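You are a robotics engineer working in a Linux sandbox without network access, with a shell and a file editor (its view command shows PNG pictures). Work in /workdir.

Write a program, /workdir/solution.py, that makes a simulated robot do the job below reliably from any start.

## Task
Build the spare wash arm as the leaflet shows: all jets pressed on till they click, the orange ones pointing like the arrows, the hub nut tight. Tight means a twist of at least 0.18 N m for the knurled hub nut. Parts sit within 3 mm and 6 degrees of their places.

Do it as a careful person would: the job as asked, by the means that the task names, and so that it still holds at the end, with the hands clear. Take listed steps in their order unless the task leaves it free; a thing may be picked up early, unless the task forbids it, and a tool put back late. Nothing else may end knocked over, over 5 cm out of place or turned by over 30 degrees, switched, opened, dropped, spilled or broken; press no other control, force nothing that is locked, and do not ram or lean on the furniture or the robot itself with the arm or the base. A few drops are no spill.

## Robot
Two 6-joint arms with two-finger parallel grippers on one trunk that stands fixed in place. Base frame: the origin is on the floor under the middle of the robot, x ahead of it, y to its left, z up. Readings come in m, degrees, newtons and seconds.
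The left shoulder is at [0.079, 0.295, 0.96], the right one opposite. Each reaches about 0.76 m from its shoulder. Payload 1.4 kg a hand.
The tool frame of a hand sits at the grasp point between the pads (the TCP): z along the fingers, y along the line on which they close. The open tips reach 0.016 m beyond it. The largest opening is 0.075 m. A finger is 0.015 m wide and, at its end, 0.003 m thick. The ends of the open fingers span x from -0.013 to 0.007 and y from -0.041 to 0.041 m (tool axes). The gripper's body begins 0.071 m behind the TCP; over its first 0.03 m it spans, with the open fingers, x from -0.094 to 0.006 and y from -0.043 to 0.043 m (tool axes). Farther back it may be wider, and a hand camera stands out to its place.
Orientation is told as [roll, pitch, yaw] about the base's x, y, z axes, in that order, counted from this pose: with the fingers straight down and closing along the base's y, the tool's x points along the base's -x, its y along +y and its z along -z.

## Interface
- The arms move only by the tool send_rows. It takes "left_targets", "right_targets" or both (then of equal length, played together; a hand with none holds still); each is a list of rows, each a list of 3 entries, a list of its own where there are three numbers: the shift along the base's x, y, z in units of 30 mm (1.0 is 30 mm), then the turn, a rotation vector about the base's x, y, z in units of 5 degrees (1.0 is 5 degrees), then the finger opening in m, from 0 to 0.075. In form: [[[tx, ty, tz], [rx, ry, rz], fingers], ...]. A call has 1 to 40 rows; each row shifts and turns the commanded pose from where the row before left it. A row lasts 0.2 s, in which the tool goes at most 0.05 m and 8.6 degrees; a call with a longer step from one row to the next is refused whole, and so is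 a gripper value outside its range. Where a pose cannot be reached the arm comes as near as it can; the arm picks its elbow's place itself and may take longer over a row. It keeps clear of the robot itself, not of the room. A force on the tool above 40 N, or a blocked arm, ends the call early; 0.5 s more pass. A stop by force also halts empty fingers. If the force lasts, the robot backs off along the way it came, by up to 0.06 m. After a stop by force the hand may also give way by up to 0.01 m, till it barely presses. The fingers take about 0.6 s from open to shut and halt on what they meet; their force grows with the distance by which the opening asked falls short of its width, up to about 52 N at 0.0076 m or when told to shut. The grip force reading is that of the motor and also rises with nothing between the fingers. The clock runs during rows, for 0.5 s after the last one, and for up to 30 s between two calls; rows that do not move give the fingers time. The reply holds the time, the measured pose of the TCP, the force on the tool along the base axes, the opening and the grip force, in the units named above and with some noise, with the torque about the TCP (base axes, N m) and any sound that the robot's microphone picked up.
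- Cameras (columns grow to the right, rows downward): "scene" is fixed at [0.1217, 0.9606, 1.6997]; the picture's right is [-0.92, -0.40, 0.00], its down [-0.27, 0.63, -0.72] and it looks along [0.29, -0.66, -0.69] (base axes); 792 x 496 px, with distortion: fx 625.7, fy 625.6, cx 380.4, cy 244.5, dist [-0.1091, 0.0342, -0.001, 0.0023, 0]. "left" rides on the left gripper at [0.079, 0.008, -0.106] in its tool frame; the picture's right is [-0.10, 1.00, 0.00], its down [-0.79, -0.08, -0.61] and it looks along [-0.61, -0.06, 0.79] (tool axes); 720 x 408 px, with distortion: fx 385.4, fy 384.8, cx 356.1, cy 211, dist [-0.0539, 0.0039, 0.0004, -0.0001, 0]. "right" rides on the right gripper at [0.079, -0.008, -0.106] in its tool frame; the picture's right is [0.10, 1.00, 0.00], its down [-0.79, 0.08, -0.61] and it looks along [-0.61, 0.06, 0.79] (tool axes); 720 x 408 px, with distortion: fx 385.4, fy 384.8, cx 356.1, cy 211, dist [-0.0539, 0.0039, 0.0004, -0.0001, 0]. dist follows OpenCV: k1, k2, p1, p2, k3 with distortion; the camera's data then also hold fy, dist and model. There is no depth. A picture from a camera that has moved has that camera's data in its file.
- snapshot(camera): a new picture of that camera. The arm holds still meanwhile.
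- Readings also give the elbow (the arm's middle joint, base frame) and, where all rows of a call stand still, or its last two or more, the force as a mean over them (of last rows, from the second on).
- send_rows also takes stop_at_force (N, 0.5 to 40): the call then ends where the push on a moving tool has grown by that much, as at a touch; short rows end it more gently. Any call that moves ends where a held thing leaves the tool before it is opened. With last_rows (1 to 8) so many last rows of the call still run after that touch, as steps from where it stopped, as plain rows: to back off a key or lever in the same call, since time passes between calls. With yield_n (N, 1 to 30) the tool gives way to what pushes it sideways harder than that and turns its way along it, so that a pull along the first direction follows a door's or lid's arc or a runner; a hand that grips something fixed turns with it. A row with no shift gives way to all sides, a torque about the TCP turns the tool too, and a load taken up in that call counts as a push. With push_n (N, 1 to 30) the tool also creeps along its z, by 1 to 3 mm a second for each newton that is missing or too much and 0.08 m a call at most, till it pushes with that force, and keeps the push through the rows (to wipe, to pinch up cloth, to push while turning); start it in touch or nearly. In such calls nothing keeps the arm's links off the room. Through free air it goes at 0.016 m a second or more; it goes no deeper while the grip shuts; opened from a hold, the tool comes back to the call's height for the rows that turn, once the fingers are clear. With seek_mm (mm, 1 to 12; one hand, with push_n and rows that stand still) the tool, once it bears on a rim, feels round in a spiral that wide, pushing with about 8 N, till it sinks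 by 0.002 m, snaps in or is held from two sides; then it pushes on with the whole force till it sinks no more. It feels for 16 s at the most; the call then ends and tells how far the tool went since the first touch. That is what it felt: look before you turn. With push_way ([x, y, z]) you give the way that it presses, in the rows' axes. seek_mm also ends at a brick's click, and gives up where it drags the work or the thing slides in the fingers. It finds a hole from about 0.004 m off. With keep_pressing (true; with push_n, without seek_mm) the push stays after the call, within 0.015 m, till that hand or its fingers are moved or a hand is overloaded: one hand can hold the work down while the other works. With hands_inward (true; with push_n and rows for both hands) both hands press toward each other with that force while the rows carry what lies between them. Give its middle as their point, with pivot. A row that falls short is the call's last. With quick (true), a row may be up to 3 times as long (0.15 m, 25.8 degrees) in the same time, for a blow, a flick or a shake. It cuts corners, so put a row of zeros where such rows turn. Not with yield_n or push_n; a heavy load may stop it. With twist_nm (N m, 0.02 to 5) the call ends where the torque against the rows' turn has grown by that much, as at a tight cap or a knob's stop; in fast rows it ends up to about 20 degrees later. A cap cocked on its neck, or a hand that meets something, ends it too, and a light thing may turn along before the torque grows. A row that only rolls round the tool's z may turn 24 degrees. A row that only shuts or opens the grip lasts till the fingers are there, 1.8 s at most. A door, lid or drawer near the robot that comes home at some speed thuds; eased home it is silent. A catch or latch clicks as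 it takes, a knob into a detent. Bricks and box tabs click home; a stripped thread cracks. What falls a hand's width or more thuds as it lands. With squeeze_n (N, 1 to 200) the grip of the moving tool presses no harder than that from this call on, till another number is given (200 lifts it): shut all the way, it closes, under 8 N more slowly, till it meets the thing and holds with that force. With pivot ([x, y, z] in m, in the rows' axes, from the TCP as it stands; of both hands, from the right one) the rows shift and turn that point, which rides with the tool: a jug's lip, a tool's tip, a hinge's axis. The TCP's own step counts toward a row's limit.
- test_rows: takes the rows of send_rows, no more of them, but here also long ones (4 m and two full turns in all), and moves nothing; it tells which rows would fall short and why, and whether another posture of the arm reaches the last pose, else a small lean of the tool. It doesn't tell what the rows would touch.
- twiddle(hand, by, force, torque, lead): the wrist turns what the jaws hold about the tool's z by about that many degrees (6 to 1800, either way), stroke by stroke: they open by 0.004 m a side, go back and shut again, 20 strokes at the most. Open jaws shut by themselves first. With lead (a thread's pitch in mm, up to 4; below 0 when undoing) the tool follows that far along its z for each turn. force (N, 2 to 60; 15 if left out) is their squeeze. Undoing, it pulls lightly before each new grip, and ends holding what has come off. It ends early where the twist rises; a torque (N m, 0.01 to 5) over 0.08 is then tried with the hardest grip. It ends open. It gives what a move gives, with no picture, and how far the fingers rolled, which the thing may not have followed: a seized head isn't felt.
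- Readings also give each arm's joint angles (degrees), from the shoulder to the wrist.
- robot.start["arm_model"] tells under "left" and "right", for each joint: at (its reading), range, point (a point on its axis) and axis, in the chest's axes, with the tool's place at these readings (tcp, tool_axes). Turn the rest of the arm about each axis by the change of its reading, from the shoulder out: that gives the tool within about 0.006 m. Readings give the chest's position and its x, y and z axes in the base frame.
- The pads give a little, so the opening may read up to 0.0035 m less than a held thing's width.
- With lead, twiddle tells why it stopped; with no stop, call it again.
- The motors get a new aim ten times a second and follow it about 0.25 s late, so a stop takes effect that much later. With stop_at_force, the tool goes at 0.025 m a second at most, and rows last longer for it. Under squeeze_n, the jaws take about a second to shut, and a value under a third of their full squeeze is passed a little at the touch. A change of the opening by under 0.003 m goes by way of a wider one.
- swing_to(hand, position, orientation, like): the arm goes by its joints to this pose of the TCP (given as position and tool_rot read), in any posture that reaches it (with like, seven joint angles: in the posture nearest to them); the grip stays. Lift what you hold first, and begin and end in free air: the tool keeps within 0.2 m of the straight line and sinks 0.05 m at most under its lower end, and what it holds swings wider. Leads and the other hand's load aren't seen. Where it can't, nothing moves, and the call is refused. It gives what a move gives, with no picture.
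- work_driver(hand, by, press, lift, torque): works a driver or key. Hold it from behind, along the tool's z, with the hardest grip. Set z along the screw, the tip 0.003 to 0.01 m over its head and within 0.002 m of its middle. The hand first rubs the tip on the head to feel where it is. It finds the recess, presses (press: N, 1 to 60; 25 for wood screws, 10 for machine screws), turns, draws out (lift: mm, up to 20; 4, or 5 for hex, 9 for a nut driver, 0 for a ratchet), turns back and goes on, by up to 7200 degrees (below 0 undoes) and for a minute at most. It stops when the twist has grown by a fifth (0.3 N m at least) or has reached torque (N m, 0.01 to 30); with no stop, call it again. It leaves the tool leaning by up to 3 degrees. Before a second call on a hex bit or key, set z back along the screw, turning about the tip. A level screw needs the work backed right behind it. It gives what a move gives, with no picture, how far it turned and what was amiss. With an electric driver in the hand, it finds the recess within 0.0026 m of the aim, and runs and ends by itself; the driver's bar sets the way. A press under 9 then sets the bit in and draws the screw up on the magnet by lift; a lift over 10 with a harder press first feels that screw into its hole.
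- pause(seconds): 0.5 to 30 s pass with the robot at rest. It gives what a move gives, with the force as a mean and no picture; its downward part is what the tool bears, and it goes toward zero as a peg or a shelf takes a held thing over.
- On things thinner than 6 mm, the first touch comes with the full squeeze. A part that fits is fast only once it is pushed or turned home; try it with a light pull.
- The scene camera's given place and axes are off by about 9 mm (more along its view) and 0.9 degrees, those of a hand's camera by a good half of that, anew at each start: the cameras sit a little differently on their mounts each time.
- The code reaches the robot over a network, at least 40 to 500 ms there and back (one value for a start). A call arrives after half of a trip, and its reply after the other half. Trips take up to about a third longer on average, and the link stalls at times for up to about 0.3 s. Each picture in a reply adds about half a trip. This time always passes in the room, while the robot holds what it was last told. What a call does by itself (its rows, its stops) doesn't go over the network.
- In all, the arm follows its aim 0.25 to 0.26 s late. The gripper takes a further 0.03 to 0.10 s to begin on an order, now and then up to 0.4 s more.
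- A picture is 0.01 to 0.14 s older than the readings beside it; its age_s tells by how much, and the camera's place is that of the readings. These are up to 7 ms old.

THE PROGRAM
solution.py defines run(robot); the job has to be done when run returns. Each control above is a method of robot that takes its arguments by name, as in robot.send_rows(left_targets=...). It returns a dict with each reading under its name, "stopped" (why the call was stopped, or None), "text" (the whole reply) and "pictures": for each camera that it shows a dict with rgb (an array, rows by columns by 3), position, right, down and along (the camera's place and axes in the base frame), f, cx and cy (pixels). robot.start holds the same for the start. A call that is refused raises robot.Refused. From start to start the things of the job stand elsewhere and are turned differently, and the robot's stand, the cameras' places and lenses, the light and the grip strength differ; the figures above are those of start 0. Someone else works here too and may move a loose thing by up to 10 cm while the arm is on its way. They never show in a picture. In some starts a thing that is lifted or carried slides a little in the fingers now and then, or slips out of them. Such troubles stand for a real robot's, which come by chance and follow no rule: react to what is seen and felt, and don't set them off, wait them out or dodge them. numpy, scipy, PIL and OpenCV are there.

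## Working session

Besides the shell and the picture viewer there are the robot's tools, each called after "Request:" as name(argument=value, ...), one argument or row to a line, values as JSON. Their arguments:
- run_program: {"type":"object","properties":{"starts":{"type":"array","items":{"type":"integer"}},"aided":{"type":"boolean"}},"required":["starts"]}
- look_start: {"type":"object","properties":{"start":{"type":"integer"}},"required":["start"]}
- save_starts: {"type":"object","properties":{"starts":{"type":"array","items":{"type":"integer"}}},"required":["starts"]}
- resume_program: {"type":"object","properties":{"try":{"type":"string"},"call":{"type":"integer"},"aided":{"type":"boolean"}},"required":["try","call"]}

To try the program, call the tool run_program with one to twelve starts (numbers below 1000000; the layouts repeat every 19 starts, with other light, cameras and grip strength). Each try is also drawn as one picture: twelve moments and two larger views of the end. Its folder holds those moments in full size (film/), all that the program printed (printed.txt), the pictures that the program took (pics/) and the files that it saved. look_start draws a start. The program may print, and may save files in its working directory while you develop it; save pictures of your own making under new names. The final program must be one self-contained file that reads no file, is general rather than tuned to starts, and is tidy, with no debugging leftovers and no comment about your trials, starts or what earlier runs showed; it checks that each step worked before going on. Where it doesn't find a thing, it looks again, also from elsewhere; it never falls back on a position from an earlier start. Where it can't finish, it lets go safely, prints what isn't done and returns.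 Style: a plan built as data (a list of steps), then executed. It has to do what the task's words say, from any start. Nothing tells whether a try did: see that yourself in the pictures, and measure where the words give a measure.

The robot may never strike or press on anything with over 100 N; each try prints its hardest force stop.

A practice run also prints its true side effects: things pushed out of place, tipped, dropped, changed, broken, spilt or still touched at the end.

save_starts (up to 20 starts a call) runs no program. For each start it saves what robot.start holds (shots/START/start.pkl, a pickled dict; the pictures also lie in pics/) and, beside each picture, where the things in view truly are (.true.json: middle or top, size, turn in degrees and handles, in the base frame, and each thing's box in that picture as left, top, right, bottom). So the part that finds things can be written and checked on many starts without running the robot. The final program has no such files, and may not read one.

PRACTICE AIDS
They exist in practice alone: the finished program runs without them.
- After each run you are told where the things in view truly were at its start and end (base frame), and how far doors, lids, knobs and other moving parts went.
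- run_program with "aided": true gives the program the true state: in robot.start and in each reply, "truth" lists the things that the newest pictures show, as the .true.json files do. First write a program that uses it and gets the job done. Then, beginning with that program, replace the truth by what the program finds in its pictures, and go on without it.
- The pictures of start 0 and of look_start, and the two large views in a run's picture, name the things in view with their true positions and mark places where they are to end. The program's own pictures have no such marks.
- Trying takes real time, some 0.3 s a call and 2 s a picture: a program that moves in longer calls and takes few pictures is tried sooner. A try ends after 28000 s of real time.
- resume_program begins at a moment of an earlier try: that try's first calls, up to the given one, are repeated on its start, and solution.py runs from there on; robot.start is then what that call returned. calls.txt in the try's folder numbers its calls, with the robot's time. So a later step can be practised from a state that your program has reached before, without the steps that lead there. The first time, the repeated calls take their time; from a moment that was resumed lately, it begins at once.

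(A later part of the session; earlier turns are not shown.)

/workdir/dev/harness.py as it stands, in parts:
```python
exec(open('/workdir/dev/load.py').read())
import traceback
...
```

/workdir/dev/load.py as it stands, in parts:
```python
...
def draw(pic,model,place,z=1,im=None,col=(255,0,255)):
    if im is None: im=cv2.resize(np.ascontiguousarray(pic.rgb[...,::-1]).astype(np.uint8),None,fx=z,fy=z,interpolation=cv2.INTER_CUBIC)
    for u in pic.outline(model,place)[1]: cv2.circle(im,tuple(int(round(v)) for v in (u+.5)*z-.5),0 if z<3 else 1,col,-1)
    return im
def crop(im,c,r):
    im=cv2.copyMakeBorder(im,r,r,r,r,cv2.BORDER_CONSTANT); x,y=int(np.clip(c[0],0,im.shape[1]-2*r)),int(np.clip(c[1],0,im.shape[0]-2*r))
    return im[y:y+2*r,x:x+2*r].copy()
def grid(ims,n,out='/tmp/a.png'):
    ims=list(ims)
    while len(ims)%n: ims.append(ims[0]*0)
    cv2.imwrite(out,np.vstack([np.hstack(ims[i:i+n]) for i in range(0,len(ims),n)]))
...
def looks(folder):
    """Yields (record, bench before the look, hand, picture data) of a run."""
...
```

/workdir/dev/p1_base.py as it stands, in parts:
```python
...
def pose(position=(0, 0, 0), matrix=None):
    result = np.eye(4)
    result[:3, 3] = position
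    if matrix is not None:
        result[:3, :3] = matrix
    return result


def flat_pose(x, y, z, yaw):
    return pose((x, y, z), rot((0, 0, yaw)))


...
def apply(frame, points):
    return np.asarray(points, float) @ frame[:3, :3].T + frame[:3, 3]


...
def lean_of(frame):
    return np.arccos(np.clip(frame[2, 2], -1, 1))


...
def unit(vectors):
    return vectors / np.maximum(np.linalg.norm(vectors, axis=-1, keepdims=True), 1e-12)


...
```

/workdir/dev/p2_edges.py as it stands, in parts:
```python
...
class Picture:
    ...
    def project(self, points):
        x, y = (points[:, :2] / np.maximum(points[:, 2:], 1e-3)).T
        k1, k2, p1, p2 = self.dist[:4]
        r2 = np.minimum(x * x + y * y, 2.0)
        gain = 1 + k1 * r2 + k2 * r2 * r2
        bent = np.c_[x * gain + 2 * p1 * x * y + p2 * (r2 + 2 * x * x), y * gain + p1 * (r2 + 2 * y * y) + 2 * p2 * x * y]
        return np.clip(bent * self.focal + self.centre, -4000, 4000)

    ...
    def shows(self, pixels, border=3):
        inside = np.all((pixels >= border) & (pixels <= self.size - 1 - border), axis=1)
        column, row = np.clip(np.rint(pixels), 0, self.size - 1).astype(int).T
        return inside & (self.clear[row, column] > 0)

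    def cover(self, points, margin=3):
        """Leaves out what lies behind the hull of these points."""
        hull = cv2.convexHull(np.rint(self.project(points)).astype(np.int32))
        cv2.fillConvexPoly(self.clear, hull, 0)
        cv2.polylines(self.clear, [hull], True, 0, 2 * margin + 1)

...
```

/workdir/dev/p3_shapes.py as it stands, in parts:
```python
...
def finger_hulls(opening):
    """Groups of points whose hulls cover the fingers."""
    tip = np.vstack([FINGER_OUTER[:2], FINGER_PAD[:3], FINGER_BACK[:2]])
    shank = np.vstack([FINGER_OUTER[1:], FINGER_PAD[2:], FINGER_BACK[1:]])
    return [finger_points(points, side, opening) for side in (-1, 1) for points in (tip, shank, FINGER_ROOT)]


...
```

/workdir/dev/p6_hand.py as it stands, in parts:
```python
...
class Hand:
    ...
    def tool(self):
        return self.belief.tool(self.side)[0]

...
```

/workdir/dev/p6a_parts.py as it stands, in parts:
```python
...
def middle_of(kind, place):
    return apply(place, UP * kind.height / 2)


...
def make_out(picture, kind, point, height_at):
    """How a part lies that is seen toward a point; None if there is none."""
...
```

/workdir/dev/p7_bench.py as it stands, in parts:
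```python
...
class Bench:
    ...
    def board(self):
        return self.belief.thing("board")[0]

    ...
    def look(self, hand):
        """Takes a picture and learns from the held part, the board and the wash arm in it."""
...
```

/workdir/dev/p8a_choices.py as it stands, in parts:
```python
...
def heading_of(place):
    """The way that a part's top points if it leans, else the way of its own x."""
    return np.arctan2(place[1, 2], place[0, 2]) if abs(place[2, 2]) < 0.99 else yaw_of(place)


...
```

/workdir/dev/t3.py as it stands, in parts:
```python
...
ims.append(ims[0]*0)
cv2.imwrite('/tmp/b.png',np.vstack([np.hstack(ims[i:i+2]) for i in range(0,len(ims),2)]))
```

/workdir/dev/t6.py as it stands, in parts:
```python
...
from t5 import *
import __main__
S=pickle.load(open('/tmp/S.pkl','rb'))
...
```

Request:
run_program(
  starts=[4,3,1,11],
  aided=true,
)

```text
start 4: the program ran to its end; ended at 788 s after 441 calls; force stops 0; side effects: none; picture: runs/018_start4/film.png
truly, at the start (base frame, m): drive jet middle [0.324, 0.096, 0.756], turned 21.0 degrees; slip ring middle [0.36, 0.306, 0.752], turned -46.0 degrees; bearing collar middle [0.4, 0.07, 0.754], turned -90.0 degrees; hub seal middle [0.441, -0.056, 0.752], turned -165.0 degrees; round jet middle [0.391, -0.027, 0.756], turned -137.0 degrees; round jet middle [0.526, 0.312, 0.756], turned -80.0 degrees; round jet middle [0.328, 0.029, 0.756], turned -178.0 degrees; round jet middle [0.327, -0.074, 0.756], turned -27.0 degrees; drive jet middle [0.443, 0.165, 0.756], turned 58.0 degrees; knurled hub nut middle [0.308, -0.023, 0.756], turned 101.0 degrees; green work board middle [0.48, 0.05, 0.744], turned -90.0 degrees; spare wash arm middle [0.515, 0.05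, 0.778], turned -90.0 degrees
truly, at the end (base frame, m): drive jet middle [0.495, -0.061, 0.772], turned -93.0 degrees; slip ring middle [0.5, 0.114, 0.768], turned -47.0 degrees; bearing collar middle [0.5, 0.114, 0.778], turned -72.0 degrees; hub seal middle [0.5, 0.114, 0.788], turned 179.0 degrees; round jet middle [0.5, 0.049, 0.772], turned -125.0 degrees; round jet middle [0.501, 0.232, 0.772], turned -109.0 degrees; round jet middle [0.501, 0.179, 0.772], turned -168.0 degrees; round jet middle [0.5, -0.004, 0.772], turned -26.0 degrees; drive jet middle [0.507, 0.289, 0.772], turned 90.0 degrees; knurled hub nut middle [0.501, 0.114, 0.8], turned 109.0 degrees; spare wash arm middle [0.501, 0.114, 0.778], turned -90.0 degrees; green work board middle [0.48, 0.05, 0.744], turned -90.0 degrees
40 the round jet sits badly in the fingers
201 the drive jet sits badly in the fingers
The hub nut holds 0.50 N m.
end 441 calls 97 pics 1257 s real 95 cpu; votes 21581

start 3: the program ran to its end; ended at 1186 s after 659 calls; force stops 0; side effects: none; picture: runs/018_start3/film.png
truly, at the start (base frame, m): drive jet middle [0.39, 0.057, 0.756], turned 14.0 degrees; slip ring middle [0.353, 0.14, 0.752], turned -105.0 degrees; bearing collar middle [0.422, -0.046, 0.754], turned 32.0 degrees; hub seal middle [0.531, 0.263, 0.752], turned -148.0 degrees; round jet middle [0.361, -0.02, 0.756], turned -171.0 degrees; round jet middle [0.432, 0.213, 0.756], turned 48.0 degrees; round jet middle [0.45, 0.138, 0.756], turned 121.0 degrees; round jet middle [0.609, -0.358, 0.748], turned -152.0 degrees; drive jet middle [0.581, -0.258, 0.756], turned -42.0 degrees; knurled hub nut middle [0.411, -0.265, 0.756], turned 113.0 degrees; green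 work board middle [0.53, 0.0, 0.744], turned -90.0 degrees; spare wash arm middle [0.565, 0.0, 0.778], turned -90.0 degrees
truly, at the end (base frame, m): drive jet middle [0.496, 0.058, 0.772], turned 91.0 degrees; slip ring middle [0.492, -0.117, 0.768], turned -145.0 degrees; bearing collar middle [0.422, -0.046, 0.754], turned 32.0 degrees; hub seal middle [0.531, 0.263, 0.752], turned -148.0 degrees; round jet middle [0.493, -0.182, 0.772], turned 160.0 degrees; round jet middle [0.491, 0.001, 0.772], turned 39.0 degrees; round jet middle [0.492, -0.052, 0.772], turned 84.0 degrees; round jet middle [0.493, -0.235, 0.772], turned -132.0 degrees; drive jet middle [0.489, -0.291, 0.772], turned -91.0 degrees; knurled hub nut middle [0.411, -0.265, 0.756], turned 113.0 degrees; green work board middle [0.53, 0.0, 0.744], turned -90.0 degrees; spare wash arm middle [0.492, -0.117, 0.778], turned -89.0 degrees; leaflet middle [0.865, -0.002, 0.873], turned -87.0 degrees
59 the round jet does not lie as noted
244 the slip ring does not sit on its place
304 no slip ring was found
363 no slip ring was found
422 no slip ring was found
481 no slip ring was found
540 no slip ring was found
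599 no slip ring was found
658 no slip ring was found
NOT DONE put on the slip ring
end 659 calls 257 pics 1631 s real 229 cpu; votes 42320

start 1: the program ran to its end; ended at 144 s after 57 calls; force stops 0; side effects: none; picture: runs/018_start1/film.png
truly, at the start (base frame, m): drive jet middle [0.386, 0.209, 0.756], turned -176.0 degrees; slip ring middle [0.369, 0.07, 0.752], turned 112.0 degrees; bearing collar middle [0.491, 0.108, 0.754], turned -83.0 degrees; hub seal middle [0.449, -0.325, 0.752], turned 162.0 degrees; round jet middle [0.534, 0.242, 0.749], turned -177.0 degrees; round jet middle [0.505, -0.097, 0.756], turned -102.0 degrees; round jet middle [0.564, -0.328, 0.756], turned 115.0 degrees; round jet middle [0.473, -0.162, 0.756], turned 88.0 degrees; drive jet middle [0.536, -0.385, 0.748], turned -149.0 degrees; knurled hub nut middle [0.36, -0.321, 0.756], turned 44.0 degrees; green work board middle [0.53, -0.05, 0.744], turned -90.0 degrees; spare wash arm middle [0.565, -0.05, 0.778], turned -90.0 degrees
truly, at the end (base frame, m): drive jet middle [0.386, 0.209, 0.756], turned -176.0 degrees; slip ring middle [0.369, 0.07, 0.752], turned 112.0 degrees; bearing collar middle [0.491, 0.108, 0.754], turned -83.0 degrees; hub seal middle [0.449, -0.325, 0.752], turned 162.0 degrees; round jet middle [0.534, 0.242, 0.749], turned -177.0 degrees; round jet middle [0.505, -0.097, 0.756], turned -102.0 degrees; round jet middle [0.564, -0.328, 0.756], turned 115.0 degrees; round jet middle [0.473, -0.162, 0.756], turned 88.0 degrees; drive jet middle [0.536, -0.385, 0.748], turned -149.0 degrees; knurled hub nut middle [0.36, -0.321, 0.756], turned 44.0 degrees; spare wash arm middle [0.565, -0.05, 0.778],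 turned -90.0 degrees; green work board middle [0.53, -0.05, 0.744], turned -90.0 degrees; leaflet middle [0.884, 0.066, 0.873], turned -80.0 degrees
31 the round jet does not lie as noted
35 the round jet does not lie as noted
38 the round jet does not lie as noted
41 the round jet does not lie as noted
44 the round jet does not lie as noted
47 the round jet does not lie as noted
50 the round jet does not lie as noted
55 the round jet does not lie as noted
NOT DONE press on round jet 1
end 57 calls 22 pics 188 s real 48 cpu; votes 2487

start 11: the program ran to its end; ended at 1494 s after 929 calls; force stops 0; side effects: none; picture: runs/018_start11/film.png
truly, at the start (base frame, m): drive jet middle [0.48, 0.044, 0.756], turned -59.0 degrees; slip ring middle [0.639, 0.232, 0.751], turned -81.0 degrees; bearing collar middle [0.465, -0.035, 0.754], turned 16.0 degrees; hub seal middle [0.65, -0.294, 0.752], turned -148.0 degrees; round jet middle [0.463, 0.202, 0.756], turned -129.0 degrees; round jet middle [0.545, 0.195, 0.756], turned 25.0 degrees; round jet middle [0.603, 0.032, 0.756], turned -97.0 degrees; round jet middle [0.455, -0.108, 0.756], turned 120.0 degrees; drive jet middle [0.51, -0.295, 0.756], turned 145.0 degrees; knurled hub nut middle [0.582, -0.252, 0.756], turned 135.0 degrees
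truly, at the end (base frame, m): bearing collar middle [0.489, -0.149, 0.778], turned 28.0 degrees; hub seal middle [0.488, -0.149, 0.788], turned -126.0 degrees; round jet middle [0.488, -0.031, 0.772], turned -137.0 degrees; round jet middle [0.488, -0.084, 0.772], turned 9.0 degrees; round jet middle [0.488, -0.214, 0.772], turned -85.0 degrees; round jet middle [0.488, -0.267, 0.772], turned 105.0 degrees; drive jet middle [0.483, -0.324, 0.772], turned -89.0 degrees; knurled hub nut middle [0.482, -0.469, 0.748], turned 105.0 degrees; green work board middle [0.63, -0.05, 0.744], turned -90.0 degrees; spare wash arm middle [0.488, -0.149, 0.778], turned -90.0 degrees; leaflet middle [1.002, -0.115, 0.873], turned -106.0 degrees
322 the wash arm is not where it was
408 the fingers missed the slip ring
412 the slip ring does not lie as noted
424 the fingers did not get down to the slip ring
515 the hub seal does not sit on its place
574 no hub seal was found
633 no hub seal was found
692 no hub seal was found
751 no hub seal was found
810 no hub seal was found
869 no hub seal was found
928 no hub seal was found
NOT DONE put on the hub seal
end 929 calls 320 pics 2130 s real 205 cpu; votes 49188
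```

```bash
cd /workdir/runs; sed -n '/bring the pegs/,/round jet 2/p' 018_start4/log.txt | cut -c1-170; sed -n '/drive jet 1/,/drive jet 2/p' 018_start4/log.txt | cut -c1-170;  sed -n '/on the hub nut/,$p' 018_start4/log.txt | cut -c1-170
```

```text
bring the pegs within reach [26 calls 46s cpu 14]
press on round jet 1 [26 calls 46s cpu 14]
  pick 26 left round jet flat 0.93 [509.92 316.18 749.94] h-0 cost 1.0 y-0 t-0 -> y0 t-0 False
    settle 2.7
    width 0.0176
         39 ['go'] [ 2.53  0.95 37.67  0.05 -0.27 90.92] F [-0.5  0.2  0.2]
      look 40 [ 1.59  0.83 38.18 -2.9   3.41 90.87] true ['[-117.0 1.0 64] y12 T0']
  TROUBLE 40 the round jet sits badly in the fingers
         41 ['relax'] [ 1.55  0.21 39.08 -2.94  3.45 90.85] F [-2.9  0.7 -1.1]
  pick 49 left round jet flat 0.90 [425.91 234.32 749.5 ] h-0 cost 0.5 y-10 t-0 -> y-40 t-0 False
    width 0.0175
         57 ['go'] [ 0.16  2.01 38.72  0.22 -0.27 59.65] F [-2.7  1.9 -0.4]
      look 58 [-0.35  3.22 39.04 -0.66  4.19 59.57] true ['[-118.0 3.0 65] y-18 T1']
         59 ['line'] [-0.76 -1.05 19.55 -0.31  0.31 59.69] F [ 3.6 -1.3 -0.6]
      look 60 [-1.31 -1.47 18.89 -0.38  0.32 59.69] true ['[-120.0 -2.0 45] y-18 T4']
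         61 ['trim'] [-0.22  0.64 18.03 -0.04 -0.12 60.37] F [ 0.2  0.5 -0.6]
         62 ['trim'] [ 0.9   0.79 17.52 -0.43 -0.46 59.24] F [-1.2  0.5  1.4]
      look 63 [ 0.84  0.98 18.27 -0.37 -0.55 59.14] true ['[-118.0 0.0 44] y-18 T5']
         64 ['trim'] [ 0.05  0.55 16.24 -0.54 -0.29 58.49] F [ 2.1 -0.1  0.7]
    lined 64 [ 0.05  0.55 16.24 -0.54 -0.29 58.49] inhand [ 0.58 -0.01  0.59  1.09  4.05  0.  ]
         65 ['trim'] [ 0.34  0.81  4.18 -0.82 -0.07 58.66] F [-0.9  1.5  0.3]
         66 ['lean_on'] [ 0.25  0.8   2.35 -0.88  0.03 58.66] F [-0.6  0.   0.2]
         67 ['lean_on'] [ 0.33  0.98 -0.66 -0.86  0.01 58.65] F [-0.4  0.7  1.5]
      > 68 heard: snap
         68 ['lean_on'] [ 0.11  0.62 -1.93 -0.91  0.1  58.67] F [ 1.  -1.   4.3]
         69 ['lean_on'] [-0.01  0.78 -2.18 -0.91  0.11 58.74] F [-0.2 -0.9  6.5]
         70 ['lean_on'] [ 0.11  0.74 -2.84 -0.91  0.1  58.71] F [-0.3 -0.5  8.2]
    pressed True [ 0.74 -0.1  -2.84] y-41 t4 58.7 F 8.2
         71 ['relax'] [-0.12  0.11 -1.68 -0.98  0.18 58.75] F [-1.5  1.   0. ]
    inspect 74 round jet [ 0.27  0.4  -1.48 -0.18  0.05  0.  ] 16.0 ['[-118.0 0.0 24] y-19 T0']
press on round jet 2 [74 calls 118s cpu 21]
press on drive jet 1 [165 calls 253s cpu 34]
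  pick 165 left drive jet flat 0.92 [423.58 171.97 749.4 ] h-32 cost 1.0 y-32 t-0 -> y0 t-0 False
    width 0.0182
         174 ['go'] [ 0.12 -1.46 40.25 -0.05 -0.56 -0.28] F [-1.5 -0.3  0.3]
      look 175 [ 0.73 -1.21 40.99 -0.16 -0.45 -0.  ] true ['[-174.0 6.0 66] y180 T1']
         176 ['line'] [ 0.71  0.29 23.14 -0.02 -0.27  0.03] F [ 0.3 -0.7  0.9]
      look 177 [ 0.26  0.49 22.88 -0.12  0.11  0.47] true ['[-176.0 5.0 48] y180 T1']
         178 ['trim'] [ 2.78  0.08 21.44 -0.25 -0.41  0.38] F [-0.8 -0.2 -0.5]
         179 ['trim'] [-0.71  0.24 15.48 -0.12  0.61  0.69] F [-3.3  1.3  0.3]
      look 180 [-0.77  0.51 15.34 -0.11  0.73  0.73] true ['[-176.0 5.0 40] y180 T1']
    lined 180 [-0.77  0.51 15.34 -0.11  0.73  0.73] inhand [ 1.09  0.03  0.01 -0.17  0.6   0.61]
         181 ['trim'] [ 0.84  0.01  5.57 -0.31  0.67  0.19] F [ 0.7 -0.8  0.5]
         182 ['lean_on'] [ 0.68  0.03  1.85 -0.31  0.68  0.22] F [-0.4 -0.1  0.7]
      > 183 heard: snap
         183 ['lean_on'] [ 0.64  0.03 -0.87 -0.31  0.68  0.2 ] F [-0.9  0.6  2.6]
         184 ['lean_on'] [ 0.71  0.02 -1.31 -0.31  0.69  0.21] F [-0.1 -0.1  4.4]
         185 ['lean_on'] [ 0.56 -0.01 -2.07 -0.3   0.8   0.22] F [-2.9  1.2  5.3]
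         186 ['lean_on'] [ 0.62  0.03 -2.42 -0.3   0.82  0.16] F [-1.5  0.9  7.4]
         187 ['lean_on'] [ 0.73  0.02 -2.85 -0.3   0.83  0.13] F [-2.1  1.2  9.3]
    pressed True [ 0.73  0.02 -2.85] y-0 t-0 0.1 F 9.3
         188 ['relax'] [ 0.6  -0.01 -1.21 -0.29  0.88  0.14] F [ 0.3 -0.7 -1.1]
    inspect 191 drive jet [ 0.58 -0.02 -1.73  0.03  0.12 -0.88] 16.0 ['[-175.0 6.0 24] y180 T0']
press on drive jet 2 [191 calls 294s cpu 39]
put on the hub nut [334 calls 530s cpu 71]
  pick 334 left hub nut flat 0.90 [294.45 -20.04 748.55] h-0 cost 0.2 y-50 t5 -> y-30 t5 False
      fit 336 board 0.65 32 1.8
    width 0.0408
         345 ['go'] [ -0.94   2.03  46.89  -0.22  -0.36 109.18] F [-2.   0.7  0.5]
      look 346 [ -0.55   2.24  47.74  -0.55  -1.64 109.2 ] true ['[-1.0 2.0 100] y211 T1']
         347 ['line'] [ -0.64   0.05  31.39  -0.17  -0.03 109.49] F [0.  0.7 0.4]
      look 348 [ -1.03   0.03  31.02  -0.09  -0.14 109.47] true ['[-1.0 0.0 83] y211 T1']
         349 ['trim'] [  0.01   0.17  25.7   -0.25   0.16 110.54] F [-1.1  0.5 -0.7]
         350 ['trim'] [  0.38   0.54  22.24  -0.32   0.18 110.55] F [-0.7  0.8 -0.2]
      look 351 [  0.16   0.58  22.11  -0.12   0.48 110.53] true ['[0.0 1.0 74] y212 T1']
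    lined 351 [  0.16   0.58  22.11  -0.12   0.48 110.53] inhand [ 0.39 -0.46  1.1  -0.84 -0.47  0.  ]
         352 ['trim'] [  0.86   1.53  15.68  -0.15   0.47 110.87] F [-0.2  0.8 -0.2]
         353 ['lean_on'] [  0.7    0.78  10.16  -0.27   0.81 110.84] F [-0.7  0.5 -0.3]
         354 ['lean_on'] [  0.77   0.83   9.73  -0.28   0.84 110.93] F [0.7 0.  3.5]
         355 ['lean_on'] [  0.81   0.91   9.24  -0.28   0.84 110.93] F [1.8 0.1 6.1]
    pressed True [ 0.91 -0.81  9.24] y-28 t3 110.9 F 6.1
         356 ['relax'] [  0.74   0.81   9.93  -0.28   0.84 110.89] F [-0.5  0.3  0.1]
    inspect 359 hub nut [-0.03  0.09 -0.03  0.16  0.06  0.  ] 53.2 ['[0.0 0.0 61] y212 T0']
tighten the hub nut [359 calls 568s cpu 76]
    inspect 361 hub nut [0.59 0.13 0.79 0.01 0.18 0.  ] 53.2 ['[0.0 0.0 61] y212 T0']
    inspect 370 hub nut [ 0.32  0.12 -1.84  0.21  0.31 -0.  ] 54.0 ['[0.0 0.0 60] y45 T0']
    inspect 378 hub nut [ 0.29  0.1  -1.32  0.24  0.11 -0.  ] 52.2 ['[0.0 0.0 58] y236 T0']
    inspect 386 hub nut [ 0.34  0.09 -1.38  0.1   0.23  0.  ] 50.9 ['[0.0 0.0 57] y66 T0']
    settle 2.2
    inspect 398 hub nut [ 0.29  0.15 -1.51  0.02  0.19  0.  ] 49.5 ['[0.0 0.0 55] y258 T0']
    inspect 406 hub nut [ 0.34  0.05 -1.08  0.1   0.26  0.  ] 48.0 ['[-0.0 0.0 54] y89 T0']
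    settle 1.6
    inspect 418 hub nut [ 0.19  0.15 -1.77  0.12  0.06  0.  ] 46.9 ['[0.0 0.0 52] y-81 T0']
      > 426 stopped in row 16 (left hand): the torque grew by the amount asked; the commanded pose is now the measured one
    wind 0.5
    inspect 440 hub nut [-0.17 -0.35 -0.31  0.32 -0.05 -0.  ] 45.1 ['[0.0 0.0 52] y199 T0']
take the hands away [440 calls 782s cpu 95]
```

```bash
cd /workdir/runs; sed -n '/bring the pegs/,$p' 018_start1/log.txt | cut -c1-170; grep -h -A1 -E "^      look " 018_start*/log.txt | grep "look " | cut -c1-110 | awk 'NR%3==0'
```

```text
bring the pegs within reach [26 calls 51s cpu 16]
press on round jet 1 [26 calls 51s cpu 16]
  pick 26 left round jet lying 0.81 [531.58 230.99 750.85] h93 cost 7.4 y93 t-30 -> y-10 t35 [526.54 206.92 749.4 ]
  TROUBLE 31 the round jet does not lie as noted
  pick 33 left round jet lying 0.79 [531.96 247.04 751.27] h-88 cost 8.7 y92 t30 -> y-90 t-30 [466.6  207.13 750.19]
  TROUBLE 35 the round jet does not lie as noted
  pick 36 left round jet lying 0.56 [537.95 239.22 751.62] h-169 cost 9.7 y11 t35 -> y-90 t-30 [466.87 206.94 750.1 ]
  TROUBLE 38 the round jet does not lie as noted
  pick 39 left round jet lying 0.75 [530.97 246.87 751.01] h-87 cost 8.6 y93 t25 -> y-90 t-30 [466.75 206.98 749.74]
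  TROUBLE 41 the round jet does not lie as noted
  pick 42 left round jet lying 0.55 [522.63 236.68 751.62] h12 cost 49.8 y12 t5 -> y-90 t-0 [406.45 147.41 750.16]
  TROUBLE 44 the round jet does not lie as noted
  pick 45 left round jet lying 0.81 [531.64 246.22 750.78] h-89 cost 8.2 y91 t25 -> y-90 t-30 [467.4  206.69 749.28]
  TROUBLE 47 the round jet does not lie as noted
  pick 48 left round jet lying 0.57 [522.55 236.36 750.54] h11 cost 49.8 y11 t5 -> y-90 t-0 [406.55 147.44 749.15]
  TROUBLE 50 the round jet does not lie as noted
  pick 51 left round jet lying 0.82 [531.95 230.32 750.31] h91 cost 7.1 y91 t-30 -> y-10 t35 [527.26 206.2  748.81]
  TROUBLE 55 the round jet does not lie as noted
      look 84 [ 1.29  3.52 18.55  0.66  0.11 78.3 ] true ['[-116.1 4.0 43] y-49 T0']
      look 117 [-1.07  3.8  42.94  0.46 -1.02 70.93] true ['[-65.1 3.9 67] y98 T1']
      look 143 [-1.32  1.66 41.    0.17  0.41 90.  ] true ['[64.0 3.1 65] y5 T1']
      look 155 [-0.09 -0.29 17.55 -0.08  0.05 89.55] true ['[65.0 -1.0 42] y4 T0']
      look 187 [-1.18  1.71 24.74  0.09  0.03 71.7 ] true ['[117.0 1.0 49] y193 T0']
      look 234 [-0.15  0.02 20.44  0.08  0.34  0.5 ] true ['[-175.0 7.0 44] y179 T0']
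      look 246 [ 3.23 -0.86 17.57 -0.33 -0.9   0.5 ] true ['[-174.0 10.0 42] y179 T1']
      look 293 [ 1.87 -0.43 40.72  0.24 -1.49  9.48] true ['[175.0 -8.0 65] y12 T0']
      look 305 [ 2.23  0.77 18.28  0.08 -0.56  0.39] true ['[176.0 -8.0 42] y2 T1']
      look 322 [-4.04  0.46 14.6  -0.43  1.48  1.47] true ['[175.0 -4.0 39] y2 T2']
      look 347 [-0.81 -0.15 18.66 -0.62 -0.18 -0.66] true ['[175.0 -5.0 43] y1 T1']
      look 444 [-0.65 -0.58 46.3  -1.83  1.99  1.16] true ['[-1.0 -2.0 67] y-83 T3']
      look 470 [ -0.1    0.71  44.72  -0.76   0.68 120.66] true ['[0.0 0.0 76] y118 T2']
      look 495 [  0.86  -2.2   28.89  -1.32   0.73 110.74] true ['[2.0 -3.0 70] y-36 T1']
      look 36 [ 0.64  2.59 40.65  0.32 -0.5  80.15] true ['[-117.0 3.0 65] y129 T1']
      look 73 [-0.23  1.33 39.59  0.14 -0.09 99.54] true ['[-65.0 2.0 64] y172 T0']
      look 99 [-0.54  2.43 39.97  0.38 -0.2  61.06] true ['[65.0 2.0 65] y249 T1']
      look 129 [  1.96  -1.83  34.54  -0.51   0.35 110.45] true ['[120.0 -2.0 60] y-42 T1']
      look 157 [ 1.52 -0.74 41.36 -0.33  0.93  8.81] true ['[-175.0 6.0 66] y188 T1']
      look 187 [  6.23  -0.43  37.1   -0.01  -2.37 -12.28] true ['[174.0 -11.0 61] y-14 T1']
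      look 229 [ 1.35  4.39 75.78  0.39 -0.25 50.22] true ['[1.1 4.0 96] y-56 T1']
      look 40 [ 1.59  0.83 38.18 -2.9   3.41 90.87] true ['[-117.0 1.0 64] y12 T0']
      look 63 [ 0.84  0.98 18.27 -0.37 -0.55 59.14] true ['[-118.0 0.0 44] y-18 T5']
      look 88 [ 1.18  2.91 16.8  -0.02 -0.38 99.85] true ['[-64.0 3.0 42] y-78 T6']
      look 116 [  0.74   1.12  16.09  -0.46   0.39 100.86] true ['[67.0 3.0 39] y-35 T3']
      look 143 [-0.14  0.58 16.54  0.25 -0.13 91.21] true ['[118.0 1.0 41] y65 T4']
      look 175 [ 0.73 -1.21 40.99 -0.16 -0.45 -0.  ] true ['[-174.0 6.0 66] y180 T1']
      look 201 [  4.32   0.58  43.01   0.94  -2.65 -14.53] true ['[174.0 -9.0 68] y-16 T1']
      look 224 [ 1.35 -0.59 15.73 -0.46  6.4   0.07] true ['[174.0 -6.0 39] y-3 T11']
      look 268 [-0.28 -0.38 76.19  0.71 -1.09 89.86] true ['[-1.0 -2.0 96] y44 T1']
      look 293 [  0.51   0.45  66.89  -0.04  -1.33 109.46] true ['[0.0 0.0 99] y20 T0']
      look 318 [ 0.16 -1.33 50.92 -0.71  1.46 79.97] true ['[0.0 -2.0 92] y-85 T1']
      look 346 [ -0.55   2.24  47.74  -0.55  -1.64 109.2 ] true ['[-1.0 2.0 100] y211 T1']
```

```bash
cd /workdir/dev; cat > t27.py <<'E'
exec(open('/workdir/dev/load.py').read())
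ims=[]
for r,get in looks('/workdir/runs/018_start1'):
    if r['n']<5: continue
    b,h=get();p=b.look(h)
    T=[t for t in r['truth'] if t['name']=='round jet' and t['tilt']>60]
    if not T: continue
    pt=apply(b.board@inv(flat_pose(0.53,-0.05,0.748,-np.pi/2)),T[0]['centre']);px=p.project(apply(inv(p.camera),pt[None]))
    if not p.shows(px,15)[0]: continue
    s=make_out(p,ROUND_JET,pt,b.height_at);z=4
    im=draw(p,partial(part_edges,ROUND_JET),inv(p.camera)@s.place,z) if s else draw(p,board_edges,pose((0,0,-1)),z)
    im=crop(im,px[0]*z,150);cv2.putText(im,f'{r["n"]} '+(f'{s.stance[:3]} {s.score:.2f} h{np.degrees(heading_of(s.place)):.0f} rise {unit(inv(inv(p.camera)@s.place)[:3,3])[2]:.2f}' if s else 'no'),(2,14),0,0.55,(255,255,255));ims.append(im)
print(T)
grid(ims,5)
E
python t27.py
```

```text
[{'name': 'round jet', 'centre': [0.534, 0.242, 0.749], 'size': [0.019, 0.019, 0.016], 'yaw': -177.0, 'tilt': 90, 'foot_top_z': [0.738, 0.761]}]
```

View /tmp/a.png

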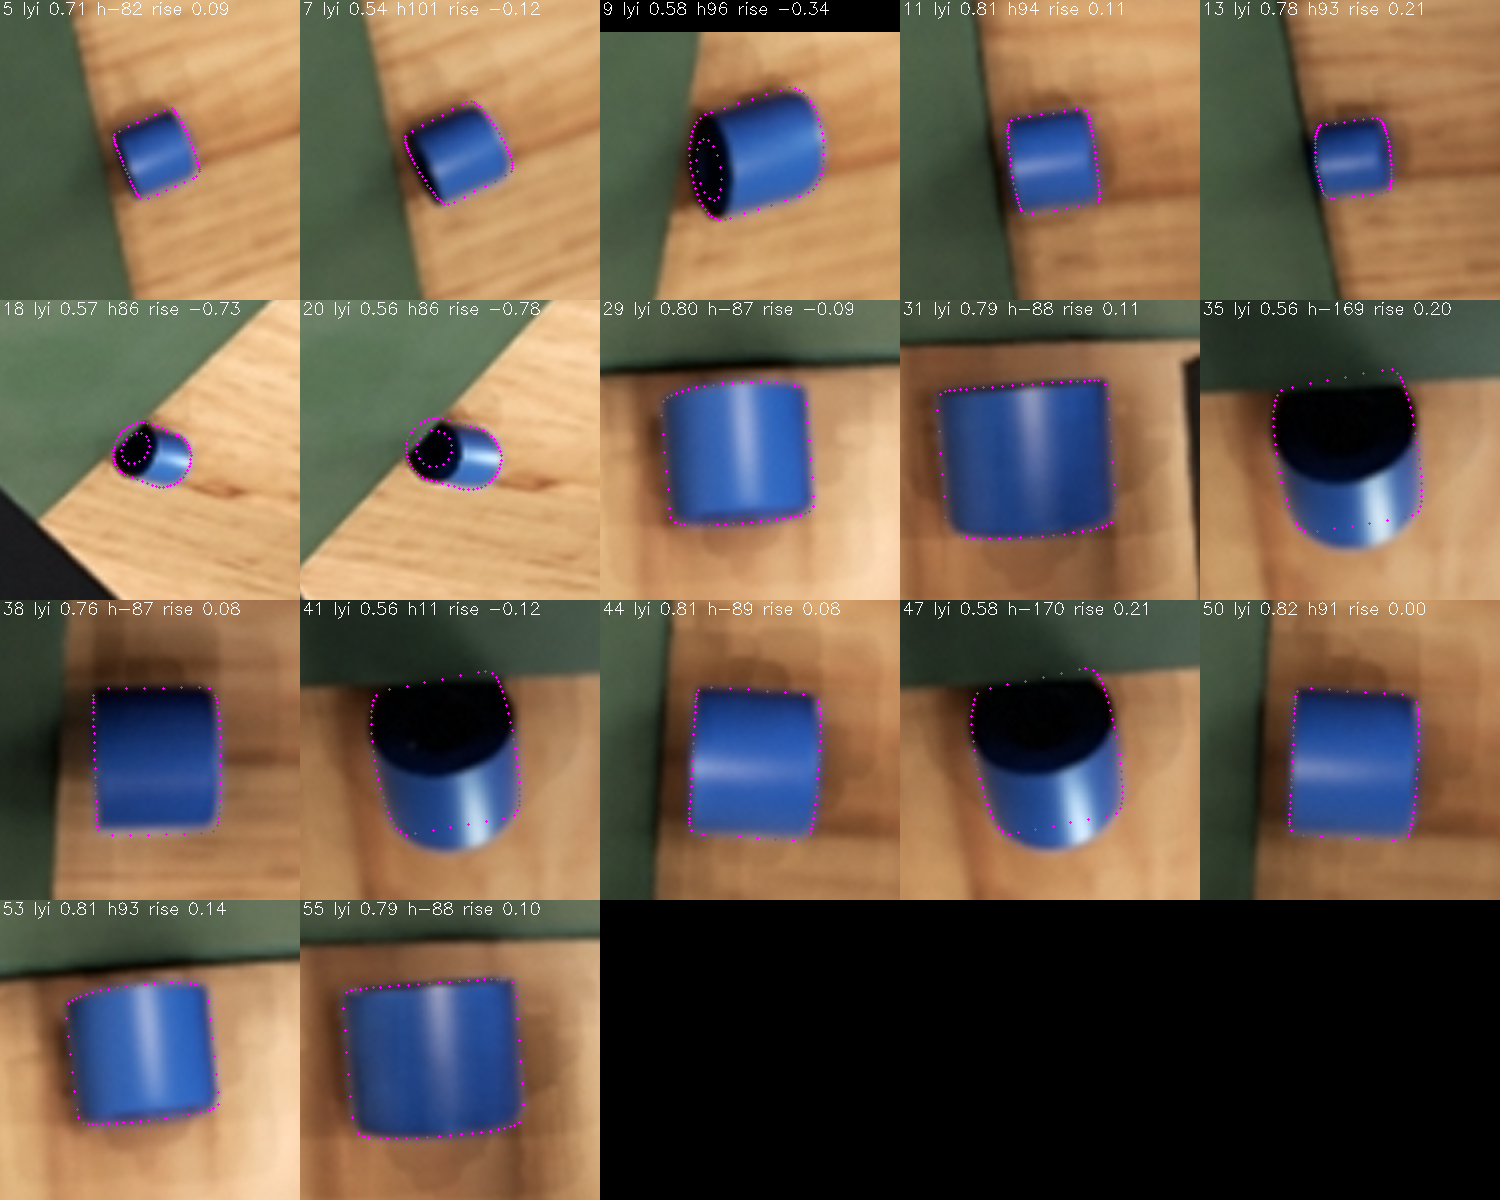

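```bash
cd /workdir/dev; python - <<'E'
import cv2,numpy as np
a=cv2.imread('/tmp/a.png');r=np.hstack([a[0:300,600:900],a[300:600,0:300],a[300:600,1200:1500],a[600:900,300:600],a[600:900,900:1200]])
cv2.imwrite('/tmp/b.png',(255*(r/255.)**0.35).astype(np.uint8))
E
cat > t28.py <<'E'
exec(open('/workdir/dev/load.py').read())
def held_cases(pattern):
    for d in sorted(glob.glob(pattern)):
        for r,get in looks(d):
            L=r['state']['hands'][r['side']=='right']['load']
            if L is None or 'look' not in r['caller'][:1]+r['caller'][1:2] and 'watch' not in r['caller']: continue
            W=[t for t in r['truth'] if 'wash arm' in t['name']];name=L[1][0][1]
            T=[t for t in r['truth'] if name in t['name'] and t['centre'][2]>0.7775+(0.025 if 'jet' not in name else 0)]
            if W and T: yield d,r,get,W[0],max(T,key=lambda t:t['centre'][2])
if __name__=='__main__':
  ims=[]
  for i,(d,r,get,W,T) in enumerate(held_cases('/workdir/runs/018_*')):
    if i%5: continue
    b,h=get();p=b.look(h);k=h.load.kind;pl=inv(h.mount)@h.load.place;p.clear[:]=1
    for hull in finger_hulls(h.width): p.cover(apply(inv(h.mount), hull))
    z=4 if not k.bore else 2;p.rgb=255*(p.rgb/255)**0.6
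    im=draw(p,partial(part_edges,k),pl,z);im=crop(im,p.project(middle_of(k,pl)[None])[0]*z,150)
    cv2.putText(im,f'{d[-2:]} {r["n"]} T{T["tilt"]} est {np.degrees(lean_of(h.tool@h.load.place)):.0f}',(2,14),0,0.55,(255,255,255));ims.append(im)
  grid(ims,6);cv2.imwrite('/tmp/a.png',np.vstack([cv2.imread('/tmp/a.png'),cv2.copyMakeBorder(cv2.imread('/tmp/b.png'),0,0,0,300,0)]))
E
python t28.py
```

```text
(no output)
```

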